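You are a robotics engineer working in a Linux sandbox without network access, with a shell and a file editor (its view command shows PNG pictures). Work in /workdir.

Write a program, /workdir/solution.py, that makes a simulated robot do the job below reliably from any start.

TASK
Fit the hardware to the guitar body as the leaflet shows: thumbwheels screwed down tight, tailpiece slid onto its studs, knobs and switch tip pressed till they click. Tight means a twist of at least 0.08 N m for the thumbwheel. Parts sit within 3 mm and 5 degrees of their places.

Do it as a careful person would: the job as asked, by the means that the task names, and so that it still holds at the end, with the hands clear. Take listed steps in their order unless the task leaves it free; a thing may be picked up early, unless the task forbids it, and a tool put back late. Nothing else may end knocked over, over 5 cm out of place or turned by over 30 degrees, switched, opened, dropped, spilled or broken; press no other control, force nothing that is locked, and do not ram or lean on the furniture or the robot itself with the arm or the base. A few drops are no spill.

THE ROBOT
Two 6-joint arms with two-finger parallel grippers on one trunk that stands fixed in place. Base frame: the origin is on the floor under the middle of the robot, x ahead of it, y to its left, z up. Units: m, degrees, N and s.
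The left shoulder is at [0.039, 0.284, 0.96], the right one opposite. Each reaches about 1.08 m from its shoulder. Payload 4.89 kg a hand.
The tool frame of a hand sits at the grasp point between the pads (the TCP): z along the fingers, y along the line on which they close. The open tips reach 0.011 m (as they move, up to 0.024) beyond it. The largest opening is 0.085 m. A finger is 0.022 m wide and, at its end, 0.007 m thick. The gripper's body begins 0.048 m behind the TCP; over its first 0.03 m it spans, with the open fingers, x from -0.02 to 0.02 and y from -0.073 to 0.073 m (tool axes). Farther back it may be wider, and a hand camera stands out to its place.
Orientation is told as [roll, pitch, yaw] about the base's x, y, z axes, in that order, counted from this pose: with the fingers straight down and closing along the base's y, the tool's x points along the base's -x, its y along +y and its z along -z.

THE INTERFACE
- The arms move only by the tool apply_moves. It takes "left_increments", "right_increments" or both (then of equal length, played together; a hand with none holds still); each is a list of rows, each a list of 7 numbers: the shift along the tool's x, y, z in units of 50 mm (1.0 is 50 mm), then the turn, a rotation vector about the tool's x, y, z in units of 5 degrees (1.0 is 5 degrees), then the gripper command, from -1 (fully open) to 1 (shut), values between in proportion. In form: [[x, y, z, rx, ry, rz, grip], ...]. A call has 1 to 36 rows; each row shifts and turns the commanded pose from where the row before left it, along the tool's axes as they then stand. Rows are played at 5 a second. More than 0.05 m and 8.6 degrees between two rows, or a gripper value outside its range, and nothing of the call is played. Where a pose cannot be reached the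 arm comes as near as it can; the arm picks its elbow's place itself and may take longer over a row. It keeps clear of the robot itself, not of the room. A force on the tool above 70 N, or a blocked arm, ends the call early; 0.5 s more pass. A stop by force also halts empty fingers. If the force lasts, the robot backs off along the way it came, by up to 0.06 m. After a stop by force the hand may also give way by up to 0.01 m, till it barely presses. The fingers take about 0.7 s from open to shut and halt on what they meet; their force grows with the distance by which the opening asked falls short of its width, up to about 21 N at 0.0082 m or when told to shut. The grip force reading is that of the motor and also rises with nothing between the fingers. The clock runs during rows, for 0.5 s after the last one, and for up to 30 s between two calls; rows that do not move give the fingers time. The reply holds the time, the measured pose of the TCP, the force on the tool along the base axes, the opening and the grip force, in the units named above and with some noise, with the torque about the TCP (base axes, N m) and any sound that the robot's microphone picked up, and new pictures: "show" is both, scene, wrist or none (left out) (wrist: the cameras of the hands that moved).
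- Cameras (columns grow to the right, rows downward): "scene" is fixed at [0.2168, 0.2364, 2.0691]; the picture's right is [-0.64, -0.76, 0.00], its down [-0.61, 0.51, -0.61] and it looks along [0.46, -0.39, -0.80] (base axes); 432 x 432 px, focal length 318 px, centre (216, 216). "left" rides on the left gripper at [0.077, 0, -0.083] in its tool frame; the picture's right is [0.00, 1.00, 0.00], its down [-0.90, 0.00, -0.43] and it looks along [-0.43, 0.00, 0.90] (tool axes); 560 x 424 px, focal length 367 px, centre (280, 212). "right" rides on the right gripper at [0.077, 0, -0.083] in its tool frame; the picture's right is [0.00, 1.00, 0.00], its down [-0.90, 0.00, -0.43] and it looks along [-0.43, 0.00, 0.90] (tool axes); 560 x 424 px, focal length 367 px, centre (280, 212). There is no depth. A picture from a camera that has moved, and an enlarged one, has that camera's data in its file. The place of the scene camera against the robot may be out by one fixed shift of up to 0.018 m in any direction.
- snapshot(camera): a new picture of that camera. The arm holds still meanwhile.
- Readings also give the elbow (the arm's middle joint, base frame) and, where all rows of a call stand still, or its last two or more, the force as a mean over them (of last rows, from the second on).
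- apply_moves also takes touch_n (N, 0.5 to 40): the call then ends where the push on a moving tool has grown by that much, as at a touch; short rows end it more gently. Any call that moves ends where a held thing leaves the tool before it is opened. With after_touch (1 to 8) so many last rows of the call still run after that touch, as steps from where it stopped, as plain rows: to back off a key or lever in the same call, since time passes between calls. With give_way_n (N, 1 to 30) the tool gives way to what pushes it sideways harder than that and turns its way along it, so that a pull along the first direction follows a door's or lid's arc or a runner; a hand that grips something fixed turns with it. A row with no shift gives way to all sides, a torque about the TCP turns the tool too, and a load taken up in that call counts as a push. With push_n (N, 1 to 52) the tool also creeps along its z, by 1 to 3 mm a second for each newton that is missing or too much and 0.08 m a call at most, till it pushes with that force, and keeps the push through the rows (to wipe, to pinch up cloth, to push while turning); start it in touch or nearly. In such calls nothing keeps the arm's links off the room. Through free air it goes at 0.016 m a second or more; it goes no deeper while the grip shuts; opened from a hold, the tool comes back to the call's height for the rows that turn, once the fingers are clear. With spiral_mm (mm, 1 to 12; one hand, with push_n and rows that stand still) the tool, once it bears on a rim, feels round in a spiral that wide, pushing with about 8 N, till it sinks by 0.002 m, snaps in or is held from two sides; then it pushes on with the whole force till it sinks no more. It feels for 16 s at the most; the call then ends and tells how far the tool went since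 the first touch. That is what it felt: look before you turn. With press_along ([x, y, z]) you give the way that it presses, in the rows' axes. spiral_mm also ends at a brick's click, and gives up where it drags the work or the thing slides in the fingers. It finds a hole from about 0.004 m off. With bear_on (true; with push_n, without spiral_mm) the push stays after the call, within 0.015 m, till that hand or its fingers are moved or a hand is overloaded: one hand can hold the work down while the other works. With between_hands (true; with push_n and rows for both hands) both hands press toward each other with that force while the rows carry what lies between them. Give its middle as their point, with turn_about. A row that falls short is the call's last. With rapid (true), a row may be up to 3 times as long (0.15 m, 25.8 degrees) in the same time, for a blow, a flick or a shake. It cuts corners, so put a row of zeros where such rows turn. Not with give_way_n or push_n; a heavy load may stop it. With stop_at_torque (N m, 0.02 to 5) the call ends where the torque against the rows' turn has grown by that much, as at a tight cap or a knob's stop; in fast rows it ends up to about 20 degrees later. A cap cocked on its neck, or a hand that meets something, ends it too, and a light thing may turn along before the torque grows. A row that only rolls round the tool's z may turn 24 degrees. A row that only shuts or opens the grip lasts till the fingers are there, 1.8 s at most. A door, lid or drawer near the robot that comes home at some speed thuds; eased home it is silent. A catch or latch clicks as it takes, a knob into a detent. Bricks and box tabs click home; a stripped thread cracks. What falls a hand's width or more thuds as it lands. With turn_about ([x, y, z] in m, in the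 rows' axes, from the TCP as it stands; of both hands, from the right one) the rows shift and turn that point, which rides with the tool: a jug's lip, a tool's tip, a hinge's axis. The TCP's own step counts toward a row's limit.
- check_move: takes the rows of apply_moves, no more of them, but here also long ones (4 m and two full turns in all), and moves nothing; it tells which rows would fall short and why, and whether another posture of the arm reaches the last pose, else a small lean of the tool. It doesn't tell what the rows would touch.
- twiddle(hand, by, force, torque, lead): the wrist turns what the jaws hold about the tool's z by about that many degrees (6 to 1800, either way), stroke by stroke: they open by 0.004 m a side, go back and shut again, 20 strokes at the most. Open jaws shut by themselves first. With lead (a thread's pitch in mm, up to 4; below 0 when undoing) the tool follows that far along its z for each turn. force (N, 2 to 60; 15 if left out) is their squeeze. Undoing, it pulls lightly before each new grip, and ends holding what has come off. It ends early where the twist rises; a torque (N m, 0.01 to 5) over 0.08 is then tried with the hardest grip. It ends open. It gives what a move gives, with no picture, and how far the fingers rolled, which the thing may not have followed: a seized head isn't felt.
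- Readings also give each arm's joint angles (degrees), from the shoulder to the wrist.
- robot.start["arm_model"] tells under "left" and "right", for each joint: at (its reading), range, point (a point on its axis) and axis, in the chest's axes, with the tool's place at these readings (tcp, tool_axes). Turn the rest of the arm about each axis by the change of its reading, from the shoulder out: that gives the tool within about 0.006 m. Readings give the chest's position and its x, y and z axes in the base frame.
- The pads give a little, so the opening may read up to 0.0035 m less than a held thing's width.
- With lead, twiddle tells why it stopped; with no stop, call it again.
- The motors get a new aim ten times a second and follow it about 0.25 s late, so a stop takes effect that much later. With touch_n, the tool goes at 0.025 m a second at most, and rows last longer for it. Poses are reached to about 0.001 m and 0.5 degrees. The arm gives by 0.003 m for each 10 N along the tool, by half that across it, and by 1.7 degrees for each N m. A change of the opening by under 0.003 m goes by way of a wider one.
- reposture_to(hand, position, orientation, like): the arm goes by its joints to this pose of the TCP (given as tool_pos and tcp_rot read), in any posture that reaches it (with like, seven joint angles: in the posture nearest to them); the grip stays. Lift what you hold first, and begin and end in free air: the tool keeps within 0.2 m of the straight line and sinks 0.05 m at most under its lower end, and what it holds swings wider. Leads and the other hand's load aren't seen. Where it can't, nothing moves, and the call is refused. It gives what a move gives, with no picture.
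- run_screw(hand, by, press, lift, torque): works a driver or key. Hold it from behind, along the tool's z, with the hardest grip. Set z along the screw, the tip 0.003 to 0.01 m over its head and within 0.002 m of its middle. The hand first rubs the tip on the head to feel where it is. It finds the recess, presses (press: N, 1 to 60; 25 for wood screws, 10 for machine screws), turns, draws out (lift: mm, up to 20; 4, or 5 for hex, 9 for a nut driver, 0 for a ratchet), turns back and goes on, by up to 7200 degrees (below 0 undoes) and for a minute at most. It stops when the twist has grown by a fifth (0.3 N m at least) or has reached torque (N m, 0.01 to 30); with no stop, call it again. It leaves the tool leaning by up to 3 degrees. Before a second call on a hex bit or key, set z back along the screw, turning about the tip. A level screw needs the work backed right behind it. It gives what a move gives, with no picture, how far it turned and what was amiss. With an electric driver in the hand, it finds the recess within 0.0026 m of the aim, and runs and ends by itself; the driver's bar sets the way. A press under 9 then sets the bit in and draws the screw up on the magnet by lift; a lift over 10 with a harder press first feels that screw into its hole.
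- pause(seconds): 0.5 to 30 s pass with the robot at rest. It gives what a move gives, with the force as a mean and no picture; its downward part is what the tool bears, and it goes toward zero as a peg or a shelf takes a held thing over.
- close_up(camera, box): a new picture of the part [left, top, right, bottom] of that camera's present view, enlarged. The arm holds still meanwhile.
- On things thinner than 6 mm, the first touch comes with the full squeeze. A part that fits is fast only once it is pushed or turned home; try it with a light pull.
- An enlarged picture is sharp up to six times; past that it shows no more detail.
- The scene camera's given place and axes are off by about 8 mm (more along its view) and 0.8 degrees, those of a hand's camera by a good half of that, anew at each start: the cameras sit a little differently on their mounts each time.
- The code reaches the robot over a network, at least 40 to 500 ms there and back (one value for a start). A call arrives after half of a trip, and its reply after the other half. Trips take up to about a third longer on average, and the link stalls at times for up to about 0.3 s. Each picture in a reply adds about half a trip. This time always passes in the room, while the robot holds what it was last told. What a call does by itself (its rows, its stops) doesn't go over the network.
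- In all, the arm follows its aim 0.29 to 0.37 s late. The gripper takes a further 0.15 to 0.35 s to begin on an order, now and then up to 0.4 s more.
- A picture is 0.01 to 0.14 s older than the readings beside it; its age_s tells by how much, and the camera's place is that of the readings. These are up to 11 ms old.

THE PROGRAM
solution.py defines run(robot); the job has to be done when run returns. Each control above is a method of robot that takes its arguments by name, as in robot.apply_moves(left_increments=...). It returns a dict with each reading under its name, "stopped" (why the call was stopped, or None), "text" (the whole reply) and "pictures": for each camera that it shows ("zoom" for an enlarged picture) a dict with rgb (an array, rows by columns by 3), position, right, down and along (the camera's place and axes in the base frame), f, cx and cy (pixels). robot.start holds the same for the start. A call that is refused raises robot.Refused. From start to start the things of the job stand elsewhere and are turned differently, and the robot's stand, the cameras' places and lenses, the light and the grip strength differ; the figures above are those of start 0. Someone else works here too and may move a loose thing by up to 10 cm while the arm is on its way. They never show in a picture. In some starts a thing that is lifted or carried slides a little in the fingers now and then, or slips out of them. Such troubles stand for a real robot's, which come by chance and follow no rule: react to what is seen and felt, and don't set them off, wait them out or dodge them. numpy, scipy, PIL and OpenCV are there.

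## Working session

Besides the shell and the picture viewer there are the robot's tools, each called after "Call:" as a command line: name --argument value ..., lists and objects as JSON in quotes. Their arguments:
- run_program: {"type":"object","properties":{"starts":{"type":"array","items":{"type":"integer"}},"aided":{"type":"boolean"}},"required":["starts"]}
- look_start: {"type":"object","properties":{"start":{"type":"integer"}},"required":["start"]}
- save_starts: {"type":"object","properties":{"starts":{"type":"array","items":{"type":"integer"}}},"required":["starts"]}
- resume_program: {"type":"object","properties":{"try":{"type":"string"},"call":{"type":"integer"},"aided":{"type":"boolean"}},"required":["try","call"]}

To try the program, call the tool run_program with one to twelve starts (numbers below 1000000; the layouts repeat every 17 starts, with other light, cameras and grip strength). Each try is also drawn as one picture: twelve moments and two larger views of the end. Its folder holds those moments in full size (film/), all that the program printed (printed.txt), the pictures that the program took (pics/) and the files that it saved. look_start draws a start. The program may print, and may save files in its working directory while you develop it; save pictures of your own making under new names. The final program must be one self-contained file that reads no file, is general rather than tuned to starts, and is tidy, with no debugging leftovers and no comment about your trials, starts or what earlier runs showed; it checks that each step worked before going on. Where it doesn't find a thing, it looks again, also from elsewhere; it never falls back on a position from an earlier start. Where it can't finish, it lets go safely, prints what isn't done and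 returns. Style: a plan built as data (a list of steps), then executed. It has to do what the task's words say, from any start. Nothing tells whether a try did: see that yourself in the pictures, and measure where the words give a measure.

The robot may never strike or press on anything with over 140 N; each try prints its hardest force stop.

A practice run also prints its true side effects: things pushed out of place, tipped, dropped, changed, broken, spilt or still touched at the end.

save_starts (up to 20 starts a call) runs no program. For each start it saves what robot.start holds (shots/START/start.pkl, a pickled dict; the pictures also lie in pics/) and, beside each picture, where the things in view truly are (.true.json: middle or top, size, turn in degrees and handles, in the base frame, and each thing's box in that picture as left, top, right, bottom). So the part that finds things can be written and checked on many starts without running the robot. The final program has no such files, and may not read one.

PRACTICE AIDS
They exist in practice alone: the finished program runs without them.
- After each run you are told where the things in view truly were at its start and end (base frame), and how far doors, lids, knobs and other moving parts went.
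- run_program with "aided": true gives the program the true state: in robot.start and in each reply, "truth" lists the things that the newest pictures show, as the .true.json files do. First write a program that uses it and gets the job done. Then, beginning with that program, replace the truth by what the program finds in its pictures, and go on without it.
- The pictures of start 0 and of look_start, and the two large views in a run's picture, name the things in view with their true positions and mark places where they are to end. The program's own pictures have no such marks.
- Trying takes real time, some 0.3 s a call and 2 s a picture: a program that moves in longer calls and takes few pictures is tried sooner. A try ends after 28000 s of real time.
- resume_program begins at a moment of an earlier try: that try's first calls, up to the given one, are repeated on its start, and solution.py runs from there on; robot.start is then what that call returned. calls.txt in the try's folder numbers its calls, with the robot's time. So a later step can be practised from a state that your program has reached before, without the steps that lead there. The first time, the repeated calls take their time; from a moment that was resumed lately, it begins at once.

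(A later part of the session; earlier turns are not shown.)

```bash
cd /workdir; ls; ls src w; wc -l src/*; cat src/a_geometry.py src/b_models.py
```

```text
pics
runs
shots
solution.py
src
start0
w
src:
a_geometry.py
b_models.py
c_fit.py
e_arm.py
f_plan.py

w:
c1.py
c2.py
c3.py
c4.py
c5.py
c6.py
c7.py
data.py
dev.py
dim.py
e1.py
e2.py
e3.py
e4.py
e5.py
fix.pkl
g1.py
g2.py
g3.py
g4.py
g5.py
g6.pkl
g6.py
g7.pkl
g7.py
g8.py
g9.py
lib0.py
lib1.py
m1.py
parts.py
scenes0.png
scenes1.png
sheet.py
sp.py
t1.py
v.png
v0.png
v1.png
v2.png
v3.png
vis.py
  148 src/a_geometry.py
  132 src/b_models.py
  145 src/c_fit.py
  119 src/e_arm.py
  108 src/f_plan.py
  652 total
"""Fit the hardware to the guitar body in the order that the leaflet shows.

Every thing is found by fitting a model of its edges to pictures from the hand
cameras.  A part is gripped, turned upright and regripped where needed, brought
to its place, put in by feel, and checked by eye before the next step begins.

Lengths are in metres; the outlines of things are given in millimetres.
A pose is a 4 x 4 matrix in the base frame.
"""
from dataclasses import dataclass, field
from functools import lru_cache
from itertools import permutations, product

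import cv2
import numpy as np
from scipy.spatial import ConvexHull, cKDTree
from scipy.spatial.transform import Rotation

MM = 1e-3
X, Y, Z = np.eye(3)
inv = np.linalg.inv
norm = np.linalg.norm


class Trouble(Exception):
    """A step did not go as it should."""


# ---------------------------------------------------------------- geometry

def unit(v):
    v = np.asarray(v, float)
    return v / np.maximum(norm(v, axis=-1, keepdims=True), 1e-12)


def dot(a, b):
    return (a * b).sum(-1)


def angle(a, b):
    return np.degrees(np.arccos(np.clip(dot(unit(a), unit(b)), -1, 1)))


def frame(axes=np.eye(3), origin=(0, 0, 0)):
    pose = np.eye(4)
    pose[:3, :3], pose[:3, 3] = axes, origin
    return pose


def shift(*origin):
    return frame(origin=np.ravel(origin))


def twist(motion):
    """The pose that turns by motion[:3] (a rotation vector) and shifts by motion[3:]."""
    return frame(cv2.Rodrigues(np.array(motion[:3], float))[0], motion[3:])


def turn(axis, degrees):
    return twist([*unit(axis) * np.radians(degrees), 0, 0, 0])


def turn_about(point, axis, degrees):
    return shift(point) @ turn(axis, degrees) @ shift(-point)


def rotvec(pose):
    return Rotation.from_matrix(pose[..., :3, :3]).as_rotvec()


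def apply(pose, points):
    """Points moved by a pose, or by each of a stack of poses."""
    moved = np.atleast_2d(points) @ pose[..., :3, :3].swapaxes(-1, -2) + pose[..., None, :3, 3]
    return moved[..., 0, :] if np.ndim(points) == 1 else moved


def ring(radius, z, x=0, y=0, count=32):
    a = np.arange(count) * 2 * np.pi / count
    return np.c_[x + radius * np.cos(a), y + radius * np.sin(a), np.full(count, z)]


def rect(width, length, z, x=0, y=0):
    return np.array([[x + a * width / 2, y + b * length / 2, z] for a, b in ((1, 1), (-1, 1), (-1, -1), (1, -1))])


def box(width, length, bottom, top, x=0, y=0):
    return np.vstack([rect(width, length, z, x, y) for z in (bottom, top)])


def lathe(profile, x=0, y=0, count=32):
    return np.vstack([ring(radius, z, x, y, count) for radius, z in profile])


def prism(outline, bottom, top):
    return np.array([[x, y, z] for z in (bottom, top) for x, y in outline], float)


def lattice(xs, ys, zs):
    return np.array(list(product(xs, ys, zs)), float)


class Shape:
    """Convex solids and flat markings, kept as points along their edges."""

    def __init__(self, solids=(), marks=(), spacing=1.5):
        self.solids, self.planes, edges = [s * MM for s in solids], [], []
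        for k, corners in enumerate(solids):
            hull = ConvexHull(corners)
            normals = hull.equations[:, :3]
            self.planes.append(np.unique(hull.equations.round(5), axis=0) * [1, 1, 1, MM])
            for i, neighbours in enumerate(hull.neighbors):
                for opposite, j in enumerate(neighbours):
                    bend = normals[i] @ normals[j]
                    if j > i and bend < 0.9995:
                        a, b = corners[np.delete(hull.simplices[i], opposite)]
                        edges.append((a, b, normals[i], normals[j], bend > 0.9, k))
        for line in marks:
            facing = unit(np.cross(line[1] - line[0], line[2] - line[1]))
            edges += [(a, b, facing, facing, False, -1) for a, b in zip(line, np.roll(line, -1, 0))]
        rows = []
        for a, b, first, second, smooth, owner in edges:
            count = max(1, round(norm(b - a) / spacing))
            rows += [np.r_[(a + (b - a) * (i + 0.5) / count) * MM, unit(b - a), first, second,
                           smooth, owner, norm(b - a) / count] for i in range(count)]
        rows = np.array(rows)
        self.points, self.tangents, self.first, self.second = np.split(rows[:, :12], 4, 1)
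        self.smooth, self.owner, self.length = rows[:, 12] > 0, rows[:, 13], rows[:, 14]
        self.corners = np.vstack([*solids, *marks]) * MM

    def hides(self, points, eye, owner=None, grow=0.0):
        """Which of the points lie behind a solid, as seen from the eye."""
        hidden = np.zeros(len(points), bool)
        for k, planes in enumerate(self.planes):
            near = points @ planes[:, :3].T + planes[:, 3] - grow
            far = planes[:, :3] @ eye + planes[:, 3] - grow
            with np.errstate(divide="ignore", invalid="ignore"):
                crossing = near / (near - far)
            enter = np.where(near > 0, np.where(far < near, crossing, np.inf), 0).max(1)
            leave = np.where((far > 0) & (far > near), crossing, 1).min(1)
            hidden |= (enter < leave) if owner is None else (enter < leave) & (owner != k)
        return hidden

    def visible(self, eye):
        """The indices of the edge points that show; a smooth edge shows only as an outline."""
        sight = unit(eye - self.points)
        a, b = dot(sight, self.first) > 0, dot(sight, self.second) > 0
        i = np.flatnonzero(np.where(self.smooth, a != b, a | b))
        return i[~self.hides(self.points[i] + sight[i] * 0.3 * MM, eye, self.owner[i], -0.1 * MM)]


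# ------------------------------------------------------------------ models
# The guitar's frame: origin on its top in the middle cavity, x toward the neck.

POSTS = ((-110, -37), (-110, 37))
STUDS = ((-160, -41), (-160, 41))
POTS = ((-127, -105), (-192, -98))
SWITCH = (68, 90)
CAVITIES = (-48, 0, 48)
BOARD_Z, TABLE_Z = -42, -56


def guitar_fittings():
    solids = []
    for x, y in POSTS:
        solids += [lathe(p, x, y, 24) for p in ([(5.9, 0), (5.9, 3.8)], [(2.8, 3.8), (2.8, 20.7), (1.8, 21.7)])]
    for x, y in STUDS:
        solids += [lathe(p, x, y, 24) for p in ([(7, 0), (7, 1.9), (6, 2.9)], [(3, 2.9), (3, 10.8)],
                                                [(6.3, 10.8), (6.3, 12.8), (5.8, 13.3)])]
    solids += [lathe([(2.9, 3.1), (2.9, 13.5), (1.7, 14.7)], x, y, 24) for x, y in POTS]
    solids += [lathe(p, *SWITCH, 24) for p in ([(16.1, 0), (16.1, 1.2)], [(5.5, 1.2), (5.5, 7.1)],
                                               [(2, 7.1), (2, 16.4), (1, 17.4)])]
    return Shape(solids, [rect(31.6, 87.6, 0, x) for x in CAVITIES], 2)


def guitar_body():
    bouts = ([(-267, 0), (-263, 60), (-248, 106), (-215, 139), (-165, 153), (-120, 146), (-70, 119), (-35, 103)],
             [(-36, 103), (5, 115), (55, 129), (100, 121), (132, 96), (148, 56), (153, 0)])
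    return Shape([prism([(x, side * y) for x, y in bout for side in (1, -1)], BOARD_Z, 0) for bout in bouts], spacing=4)


def kit_board():
    rests = [box(8, 38, BOARD_Z, BOARD_Z + 7, x, -6) for x in (223, 273)]
    pegs = [lathe([(6, BOARD_Z), (6, BOARD_Z + 8)], x, -180, 16) for x in (213, 283)]
    return Shape([box(789, 372, TABLE_Z, BOARD_Z, -52, -28.5), *rests, *pegs], [rect(782, 365, BOARD_Z, -52, -28.5)], 4)


FITTINGS, BODY, BOARD = guitar_fittings(), guitar_body(), kit_board()
LEAFLET = Shape([np.vstack([rect(440, 140, TABLE_Z, -40, 245), rect(440, 50, 215, -40, 290)])], spacing=50)


class Kind:
    """A sort of part.  Its origin is the middle of the block that the fingers may hold;
    z is up and y is its length.  yaws are the turns about z that leave it the same."""

    def __init__(self, name, block, solids, marks, yaws):
        down = np.array([0, 0, block[2] / 2])
        self.shape = Shape([s - down for s in solids], [m - down for m in marks], 1.5 if block[1] > 30 else 1)
        self.name, self.half, self.yaws = name, np.array(block) * MM / 2, yaws
        self.round = len(yaws) > 2
        self.radius = norm(self.shape.corners, axis=1).max()


def tailpiece_solids():
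    solids = [np.vstack([rect(13.4, 62, 0), box(16.8, 65.4, 1.7, 13.4), rect(13.4, 62, 15.1)])]
    for end in (-1, 1):
        for outline in ([(-8.8, 32), (-8.8, 52), (-3.9, 52), (-3.9, 32)],
                        [(-3.9, 52), (8.8, 52), (8.8, 46.4), (5, 44.6), (-3.9, 44.6)],
                        [(-3.9, 32), (8.8, 32), (8.8, 35.6), (5, 37.4), (-3.9, 37.4)]):
            solids.append(prism([(x, end * y) for x, y in outline], 2.2, 7.5))
    return solids


STRINGS = np.arange(-25, 26, 10)
ANY_YAW = tuple(range(0, 360, 15))
WHEEL = Kind("thumbwheel", (21, 21, 7), [lathe([(10.6, 0), (10.6, 7)])], [ring(3.4, 7), ring(3.4, 0)[::-1]], ANY_YAW)
BRIDGE = Kind("bridge", (14.8, 88, 10),
              [box(14.8, 91.6, 0, 10)]
              + [np.array([(x, y + end, z) for end in (-3.9, 3.9) for x, z in ((-3.8, 10), (3.8, 10), (0, 12.9))])
                 for y in STRINGS],
              [r for y in (-37, 37) for r in (ring(3.7, 10, 0, y, 20), ring(3.7, 0, 0, y, 20)[::-1])], (0, 180))
TAILPIECE = Kind("tailpiece", (16.8, 62, 15.1), tailpiece_solids(),
                 [apply(turn(Y, -90), ring(1.6, 8.4, 9, y, 10)) for y in STRINGS], (0,))
PICKUP = Kind("pickup", (29, 82, 26), [box(29.6, 85.8, 0, 1.2), np.vstack([box(28.9, 84.9, 1.2, 24.5), rect(25.9, 81.9, 26)])],
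              [ring(2.55, 26, 0, y, 12) for y in STRINGS], (0, 180))
KNOB = Kind("knob", (21, 21, 19.3), [lathe([(10.5, 0), (10.5, 17.7), (8.4, 19.3)])], [ring(4.2, 0)[::-1]], ANY_YAW)
TIP = Kind("switch tip", (12, 12, 18), [lathe([(6, 0), (6, 16.2), (4, 18)])], [ring(3, 0)[::-1]], ANY_YAW)


# -------------------------------------------------------------------- hand

CAMERA = np.array([0.077, 0, -0.083])
SIGHT = unit([-0.43, 0, 0.9])
WIDE = 0.085


def tip_depth(opening):
    """How far the fingertips reach beyond the TCP."""
    return np.interp(opening / MM, (21, 30, 50, 70, 85), (24, 23.5, 21, 16.5, 11)) * MM


def in_pad(x, z, inset=0.0):
    """Whether points, given across the finger and from its tip, lie on the rounded pad."""
    return np.hypot(np.maximum(np.abs(x) - 6 * MM, 0), np.maximum(z + 5 * MM, 0)) <= 5.05 * MM - inset


PAD = lattice(np.arange(-11, 11.1, 0.5), [0], np.arange(-37, 0.1, 0.5)) * MM
PAD = PAD[in_pad(PAD[:, 0], PAD[:, 2])]


@lru_cache(None)
def finger_points(opening, held):
    """Points on the ends of both fingers, all the way from an opening to the width held (mm)."""
    outline = [(0, 0), (3, 0), (6, 0), (8.5, -0.7), (10.3, -2.5)] + [(11, -z) for z in range(5, 38, 4)]
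    pad = [(side * x, y, z) for x, z in outline for side in (1, -1)
           for y in np.linspace(held / 2, opening / 2 + 7, 5)]
    back = lattice((-8, -3, 3, 8), [opening / 2 + 12.5], range(-39, -6, 4))
    one = np.vstack([pad, back]) * MM + tip_depth(held * MM) * Z
    return np.vstack([one, one * [1, -1, 1]])


@lru_cache(None)
def hand_points(opening):
    """Points on the rest of the hand and the wrist, at an opening (mm)."""
    y, tip = opening / 2, tip_depth(opening * MM) / MM
    link = [(y - 2, tip - 38), (y + 16, tip - 38), (y + 32, tip - 47), (y / 2 + 57, tip - 72), (69, tip - 98)]
    points = [(x, side * y, z) for y, z in link for x in (-17, -6, 6, 17) for side in (1, -1)]
    points = np.vstack([points, lattice((-20, 0, 20), range(-30, 31, 15), [-48]),
                        lathe([(40, z) for z in range(-290, -100, 17)], count=16),
                        lattice((-56, -43), (-18, -6, 6, 18), (-124, -105, -86)),
                        [(x, y, z) for x, z in ((53, -115), (68, -97), (82, -91), (95, -85), (105, -108))
                         for y in (-16, -5, 5, 16)]])
    return points * MM


def hand_outlines(opening):
    """The convex pieces of the fingers, which hide things from the hand's own camera."""
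    y, tip = opening / MM / 2, tip_depth(opening) / MM
    pieces = [lattice((-11, 11), (y, y + 7), (tip, tip - 38)), lattice((-8, 8), (y + 7, y + 13), (tip - 7, tip - 40)),
              np.vstack([lattice((-17, 17), (y - 3, y + 17), [tip - 38]), lattice((-17, 17), (y - 3, y + 33), (tip - 47, -65))])]
    return [piece * [1, side, 1] * MM for piece in pieces for side in (1, -1)]
```

```bash
cd /workdir; cat src/c_fit.py src/e_arm.py src/f_plan.py
```

```text
# ----------------------------------------------------------------- fitting

class View:
    """A picture and the camera that took it.  camera.mount corrects the camera's given pose."""

    def __init__(self, picture, camera, tool=None, opening=WIDE):
        self.rgb, self.focal, self.camera = picture["rgb"], picture["f"], camera
        self.centre = np.array([picture["cx"], picture["cy"]]) - 0.5
        u, _, v = np.linalg.svd(np.transpose([picture[k] for k in ("right", "down", "along")]))
        self.given = frame(u @ v, picture["position"] if tool is None else apply(tool, CAMERA))
        self.free = np.ones(self.rgb.shape[:2], np.uint8)
        if tool is not None:
            for piece in hand_outlines(opening):
                self.cover(apply(tool, piece))
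            self.free = cv2.erode(self.free, np.ones((5, 5)), iterations=1 if camera.calibrated else 10)
        self.log = np.log(cv2.GaussianBlur(self.rgb.astype(np.float32), (0, 0), 1.2) + 15)
        gx, gy = (cv2.Sobel(self.log, -1, *order, scale=0.15) for order in ((1, 0), (0, 1)))
        self.tensor = np.dstack([dot(gx, gx), dot(gx, gy), dot(gy, gy)]) * self.free[..., None]

    @property
    def pose(self):
        return self.given @ self.camera.mount

    @property
    def eye(self):
        return self.pose[:3, 3]

    def project(self, points):
        local = apply(inv(self.pose), points)
        return local[..., :2] / np.maximum(local[..., 2:], MM) * self.focal + self.centre

    def cover(self, points):
        """Ignore the part of the picture that these points span."""
        outline = cv2.convexHull(self.project(points).clip(-1e4, 1e4).round().astype(np.int32))
        cv2.fillConvexPoly(self.free, outline, 0)

    def sample(self, image, pixels):
        """The image's values at these pixels (rows by columns by 2); zero outside."""
        return cv2.remap(image, pixels.astype(np.float32), None, cv2.INTER_LINEAR)

    def shows(self, points):
        return self.sample(self.free, self.project(points)[None])[0] > 0


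@dataclass
class Camera:
    mount: np.ndarray = field(default_factory=frame)
    calibrated: bool = False


class Edges:
    """The edges that a picture has across each visible point of a shape's edges."""

    def __init__(self, view, shape, pose, reach, others=()):
        self.local = inv(view.pose) @ pose
        i = shape.visible(inv(self.local)[:3, 3])
        if len(i):
            i = i[view.shows(apply(pose, shape.points[i]))]
        for other, at in others:
            i = i[~other.hides(apply(inv(at) @ pose, shape.points[i]), apply(inv(at), view.eye), grow=-0.3 * MM)]
        self.found = len(i) > 2
        if not self.found:
            return
        self.points = points = apply(self.local, shape.points[i])
        tangents = shape.tangents[i] @ self.local[:3, :3].T
        flat = points[:, :2] / points[:, 2:]
        along = tangents[:, :2] - flat * tangents[:, 2:]
        across = unit(along[:, ::-1] * [1, -1])
        self.weight = norm(along, axis=1) * shape.length[i]
        self.normals = np.c_[across, -dot(across, flat)]
        self.pixel = np.median(points[:, 2]) / view.focal
        span = int(reach / self.pixel) + 4
        steps = np.arange(-span, span + 1)
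        pixels = (flat * view.focal + view.centre)[:, None] + steps[:, None] * across[:, None]
        xx, xy, yy = np.moveaxis(view.sample(view.tensor, pixels), -1, 0)
        a, b = across[:, :1], across[:, 1:]
        energy = np.maximum(xx * a * a + 2 * xy * a * b + yy * b * b, 0)
        askew = np.maximum(xx + yy - energy, 0)
        slope = np.sqrt(energy)
        before, here, after = slope[:, :-2], slope[:, 1:-1], slope[:, 2:]
        peak = (here > before) & (here >= after)
        fraction = np.where(peak, 0.5 * (before - after) / np.minimum(before - 2 * here + after, -1e-9), 0)
        self.strength = peak * (np.maximum(energy - 6 * askew, 0) / (energy + 0.03 ** 2))[:, 1:-1]
        self.offsets = (steps[1:-1] + fraction) * points[:, 2:] / view.focal

    def rates(self, axes):
        """How the points move across their edges as the shape turns and shifts in these axes (camera frame)."""
        normals, arms = self.normals @ axes[:3, :3], (self.points - axes[:3, 3]) @ axes[:3, :3]
        return np.c_[np.cross(arms, normals), normals]

    def matches(self, moved, blur):
        variance = blur ** 2 + (0.4 * self.pixel) ** 2
        return self.strength * np.exp(-(self.offsets - moved) ** 2 / (2 * variance)), variance


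def align(terms, blur):
    """The motion that brings the model's edges onto the pictures'.  terms: (edges, rates)."""
    size = terms[0][1].shape[1]
    motion = np.zeros(size)
    for spread in (1, 1, 1, 0.7, 0.7, 0.7):
        stiffness, pull = np.eye(size) * 1e3, np.zeros(size)
        for edges, rates in terms:
            match, variance = edges.matches((rates @ motion)[:, None], blur * spread)
            weighted = rates.T * (edges.weight / (match.sum(1) + 0.25) / variance)
            stiffness += (weighted * match.sum(1)) @ rates
            pull += weighted @ dot(match, edges.offsets)
        motion = np.linalg.solve(stiffness, pull)
    return motion


FREE, FLAT, SLIDE = [0, 1, 2, 3, 4, 5], [2, 3, 4], [1, 3, 5]


def fit(views, shape, pose, blurs=(2, 1, 0.5, 0.3), free=FREE, axes=np.eye(3), calibrate=False, others=()):
    """Refine a pose.  free lists which of the turns about and shifts along the axes may change;
    with calibrate, the mounts of the cameras are refined too."""
    cameras = list({id(v.camera): v.camera for v in views}.values()) if calibrate else []
    for blur in np.array(blurs) * MM:
        pivot, terms = frame(axes, pose[:3, 3]), []
        for view in views:
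            edges = Edges(view, shape, pose, 3 * blur, others)
            if edges.found:
                mounts = [-edges.rates(frame()) * (camera is view.camera) for camera in cameras]
                terms.append((edges, np.hstack([edges.rates(inv(view.pose) @ pivot)[:, free], *mounts])))
        if not terms:
            break
        motion, step = align(terms, blur), np.zeros(6)
        step[free] = motion[:len(free)]
        pose = pivot @ twist(step) @ inv(pivot) @ pose
        for camera, change in zip(cameras, motion[len(free):].reshape(-1, 6)):
            camera.mount = camera.mount @ twist(change)
    return pose


def agreement(views, shape, pose, blur=0.3, others=()):
    """The share of the shape's visible edges that the pictures bear out."""
    met = total = 0
    for view in views:
        edges = Edges(view, shape, pose, 3 * blur * MM, others)
        if edges.found:
            met += edges.matches(0, blur * MM)[0].max(1) @ edges.weight
            total += edges.weight.sum()
    return met / max(total, 1e-9)


# --------------------------------------------------------------------- arm

DOWN = frame(np.diag([-1.0, 1.0, -1.0]))


def between(start, end, step=0.04, degrees=8.0):
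    """Poses along the straight way from one pose to another, without the first."""
    spin, way = rotvec(inv(start) @ end), end[:3, 3] - start[:3, 3]
    count = max(1, int(np.ceil(max(norm(way) / step, np.degrees(norm(spin)) / degrees))))
    return [shift(way * s) @ start @ twist([*spin * s, 0, 0, 0]) for s in np.arange(1, count + 1) / count]


class Arm:
    """One arm: its readings, its commanded pose (aim), its reach and its camera."""

    WRIST, FOREARM, ASIDE, STRETCH = 0.242, 0.1, 0.134, 0.80

    def __init__(self, robot, side):
        self.robot, self.side, self.sign = robot, side, 1 if side == "left" else -1
        self.base = np.add(robot.start["chest position"], robot.start["arm_model"][side]["point"][0])
        self.camera, self.grip, self.load = Camera(), -1.0, None
        self.read(robot.start)
        self.aim = self.pose

    def read(self, reply):
        side = self.side
        axes = Rotation.from_euler("xyz", reply[side + "_tcp_rot"], degrees=True).as_matrix()
        self.pose = frame(axes, reply[side + "_tool_pos"]) @ DOWN
        self.force, self.torque = np.array(reply[side + "_contact_force"]), np.array(reply[side + "_wrist_torque"])
        self.opening, self.stopped, self.text = reply[side + "_width"], reply["stopped"], reply["text"]

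    # Reach.

    def wrist_axes(self, wrist, fingers):
        """The elbow's axis, and the axis from the forearm to the wrist."""
        out = wrist - self.base
        pan = np.arctan2(out[..., 1], out[..., 0]) + self.sign * np.arcsin(
            self.ASIDE / np.maximum(norm(out[..., :2], axis=-1), self.ASIDE))
        hinge = np.stack([-np.sin(pan), np.cos(pan), 0 * pan], -1)
        return hinge, unit(np.cross(fingers, hinge))

    def posture(self, poses):
        """The forearm's end, the wrist's roll and how near the wrist is to lining up with the elbow."""
        fingers = poses[..., :3, 2]
        wrist = poses[..., :3, 3] - self.WRIST * fingers
        hinge, ahead = self.wrist_axes(wrist, fingers)
        roll = np.arctan2(dot(ahead, poses[..., :3, 1]), -dot(ahead, poses[..., :3, 0]))
        return wrist - self.FOREARM * ahead + self.sign * self.ASIDE * hinge, roll, np.abs(dot(fingers, hinge))

    def reaches(self, poses, spare=0.0):
        forearm, roll, lined_up = self.posture(np.asarray(poses))
        stretch = norm(forearm - self.base, axis=-1)
        return (stretch < self.STRETCH - spare) & (stretch > 0.3) & (np.abs(roll) < np.radians(168)) & (lined_up < 0.87)

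    def swing(self, start, end):
        """Poses from start to end that keep the wrist within its reach and its roll."""
        ends = np.array([start, end])
        wrists, rolls = ends[:, :3, 3] - self.WRIST * ends[:, :3, 2], self.posture(ends)[1]
        effort = max(norm(np.diff(wrists, axis=0)) / 0.04, norm(start[:3, 3] - end[:3, 3]) / 0.04,
                     np.hypot(np.degrees(np.ptp(rolls)), angle(*ends[:, :3, 2])) / 7.5, 1)
        poses = []
        for s in np.linspace(0, 1, int(np.ceil(effort)) + 1)[1:]:
            mix = np.array([1 - s, s])
            fingers, wrist, roll = unit(mix @ ends[:, :3, 2]), mix @ wrists, mix @ rolls
            ahead = self.wrist_axes(wrist, fingers)[1]
            x = -np.cos(roll) * ahead - np.sin(roll) * np.cross(fingers, ahead)
            origin = [*(wrist + self.WRIST * fingers)[:2], mix @ ends[:, 2, 3]]
            poses.append(frame(np.c_[x, np.cross(fingers, x), fingers], origin))
        return poses

    # Motion.

    def play(self, poses, grips=None, **options):
        """Follow the poses, one a row.  Returns why it stopped early, or None."""
        rows = []
        for pose, grip in zip(poses, grips or [self.grip] * len(poses)):
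            for step in between(rows[-1][0] if rows else self.aim, pose, 0.048, 8.5):
                move = inv(rows[-1][0] if rows else self.aim) @ step
                rows.append((step, [*move[:3, 3] / 0.05, *np.degrees(rotvec(move)) / 5, grip]))
        for first in range(0, len(rows), 36):
            batch = rows[first:first + 36]
            increments = [[float(v) for v in row] for _, row in batch]
            self.read(self.robot.apply_moves(**{self.side + "_increments": increments}, **options))
            self.aim, self.grip = batch[-1][0], batch[-1][1][6]
            if self.stopped or "push_n" in options or "out of reach" in self.text:
                self.aim = self.pose
                return self.stopped
        return None

    def line(self, pose, step=0.04, **options):
        return self.play(between(self.aim, pose, step), **options)

    def move(self, way, step=0.04, **options):
        return self.line(shift(way) @ self.aim, step, **options)

    def rest(self, rows=2, **options):
        return self.play([self.aim] * rows, **options)

    def open_to(self, opening):
        self.grip = float(np.clip(1 - 2 * opening / WIDE, -1, 1))
        self.rest(1)

    def photograph(self, target=None, size=0.0):
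        """A view from the hand's camera, enlarged to a field of this size round the target."""
        if target is None:
            picture = self.robot.snapshot(camera=self.side)["pictures"][self.side]
        else:
            whole = self.robot.start["pictures"][self.side]
            extent = np.array(whole["rgb"].shape[1::-1])
            local = apply(inv(self.pose), target) - CAMERA
            scale = whole["f"] / (local @ SIGHT)
            half = extent / 2 * np.clip(size * scale / extent[1], 1 / 6, 1)
            middle = np.array([local[1], local @ np.cross(SIGHT, Y)]) * scale + [whole["cx"], whole["cy"]]
            middle = np.clip(middle, half, extent - half)
            corners = [float(v) for v in (*middle - half, *middle + half)]
            picture = self.robot.close_up(camera=self.side, box=corners)["pictures"]["zoom"]
        return View(picture, self.camera, self.pose, self.opening)


# ------------------------------------------------------------------ relief

class Relief:
    """The height of what stands on the table, on a grid of millimetres."""

    def __init__(self, guitar, things):
        self.corner = guitar[:2, 3] - (0.5, 0.8)
        self.height = np.full((1000, 1600), guitar[2, 3] + TABLE_Z * MM, np.float32)
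        for shape, pose in things:
            self.add(shape, pose)
        self.tight = cv2.dilate(self.height, cv2.getStructuringElement(cv2.MORPH_ELLIPSE, (3, 3)))
        self.loose = cv2.dilate(self.height, np.ones((11, 11)))
        self.wide = cv2.dilate(np.minimum(self.height, np.float32(guitar[2, 3] + 0.03)), np.ones((61, 61)))

    def add(self, shape, pose):
        for corners, planes in zip(shape.solids, shape.planes):
            cells = self.cells(apply(pose, corners))
            window = tuple(slice(c.min(), c.max() + 1) for c in cells)
            x, y = (g * MM + c for g, c in zip(np.ogrid[window], self.corner))
            top, bottom = np.inf, -np.inf
            for a, b, c, d in planes @ inv(pose):
                level = -(a * x + b * y + d) / (c if abs(c) > 1e-6 else 1e-6)
                top, bottom = (np.minimum(top, level), bottom) if c > -1e-6 else (top, np.maximum(bottom, level))
            self.height[window] = np.maximum(self.height[window], np.where(top >= bottom, top, 0))

    def cells(self, points):
        return tuple(np.rint((points[..., k] - self.corner[k]) / MM).astype(int).clip(0, size - 1)
                     for k, size in enumerate(self.height.shape))

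    def gap(self, points, layer):
        """How high the lowest of each set of points is over a layer of the relief."""
        return (points[..., 2] - layer[self.cells(points)]).min(-1)

    def admits(self, arm, tools, opening, held, spare=0.0):
        """Which of the tool poses the arm reaches without touching anything."""
        tools = np.reshape(tools, (-1, 4, 4))
        good = arm.reaches(tools, spare)
        opening, held = round(opening / MM), round(held / MM)
        for points, layer, margin in ((hand_points(opening), self.loose, 7 * MM),
                                      (finger_points(opening, held), self.tight, 1.2 * MM)):
            good[good] = self.gap(apply(tools[good], points), layer) > margin
        forearm = arm.posture(tools[good])[0][:, None] + np.vstack([ring(0.05, -0.04, count=12), [0, 0, -0.065]])
        good[good] = self.gap(forearm, self.loose) > 0.01
        return good


# ------------------------------------------------------------------ grasps

@dataclass
class Grasp:
    """The tool's pose in a part's frame, the width held, and how poor a hold it is."""
    tool: np.ndarray
    width: float
    cost: float = 0.0


def sides(kind, up):
    """The pairs (closing line, upward direction), in its frame, by which a part lying so can be held."""
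    axis = np.abs(up).argmax()
    top = np.eye(3)[axis] * np.sign(up[axis])
    if not kind.round:
        return [(sign * np.eye(3)[k], top) for k in (0, 2) if k != axis for sign in (1, -1)]
    if axis == 2:
        return [(turn(Z, yaw)[:3, 0], top) for yaw in ANY_YAW]
    top = unit(up * [1, 1, 0])
    return [(sign * np.cross(top, Z), top) for sign in (1, -1)]


@lru_cache(None)
def pad_places(length, height, lying):
    """Where the fingertip may lie on a side of that half length and half height:
    (lean, along, up, cost).  A round part touches the pad along a line."""
    places = []
    if lying:
        bites, offsets = np.arange(3, 9.1, 1.5), np.arange(-8, 9, 2)
    else:
        bites = np.unique(np.minimum([4, 5.5, 7, 8.5, 10, 13], 2 * height / MM - 1.5))
        offsets = [o for o in (0, -8, 8, -14, 14, -20, 20, -28, 28) if abs(o) <= max(length / MM - 10, 0)]
    for lean in (0, 8, -8, 16, -16, 24, -24, 32, -32, 40, -40, 45, -45, 50, -50):
        pad = apply(turn(Y, 180 - lean), PAD)[:, ::2]
        inner = in_pad(PAD[:, 0], PAD[:, 2], 1.2 * MM)
        for bite, offset in product(np.multiply(bites, MM), np.multiply(offsets, MM)):
            rise = height - bite - pad[:, 1].min()
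            level = inner & (np.abs(pad[:, 1] + rise) <= height + 0.3 * MM)
            if not level.any():
                continue
            along = offset - pad[level, 0].mean()
            touch = pad[level & (np.abs(pad[:, 0] + along) <= length + 0.3 * MM)]
            if len(touch) > 3 and norm(touch.std(0)) > 0.9 * MM:
                cost = (lean / 30) ** 2 + 5 * MM / bite + 2 * MM / norm(touch.std(0)) + abs(offset) / 0.02
                places.append((lean, along, rise, cost))
    return places


def grasps(kind, up):
    """The ways to hold a part that lies with that direction of its frame upward, best first."""
    found = []
    for closing, top in sides(kind, up):
        along = np.cross(closing, top)
        length, height, width = (np.abs(v) @ kind.half for v in (along, top, closing))
        if kind.round:
            length, height, width = abs(along[2]) * kind.half[2], abs(top[2]) * kind.half[2], kind.half[0]
        for lean, x, z, cost in pad_places(round(length, 5), round(height, 5), kind.round and height < MM):
            tool = frame(np.c_[along, closing, top]) @ shift(x, 0, z) @ turn(Y, 180 - lean)
            found.append(Grasp(tool @ shift(-tip_depth(2 * width) * Z), 2 * width, cost))
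    return sorted(found, key=lambda grasp: grasp.cost)
```

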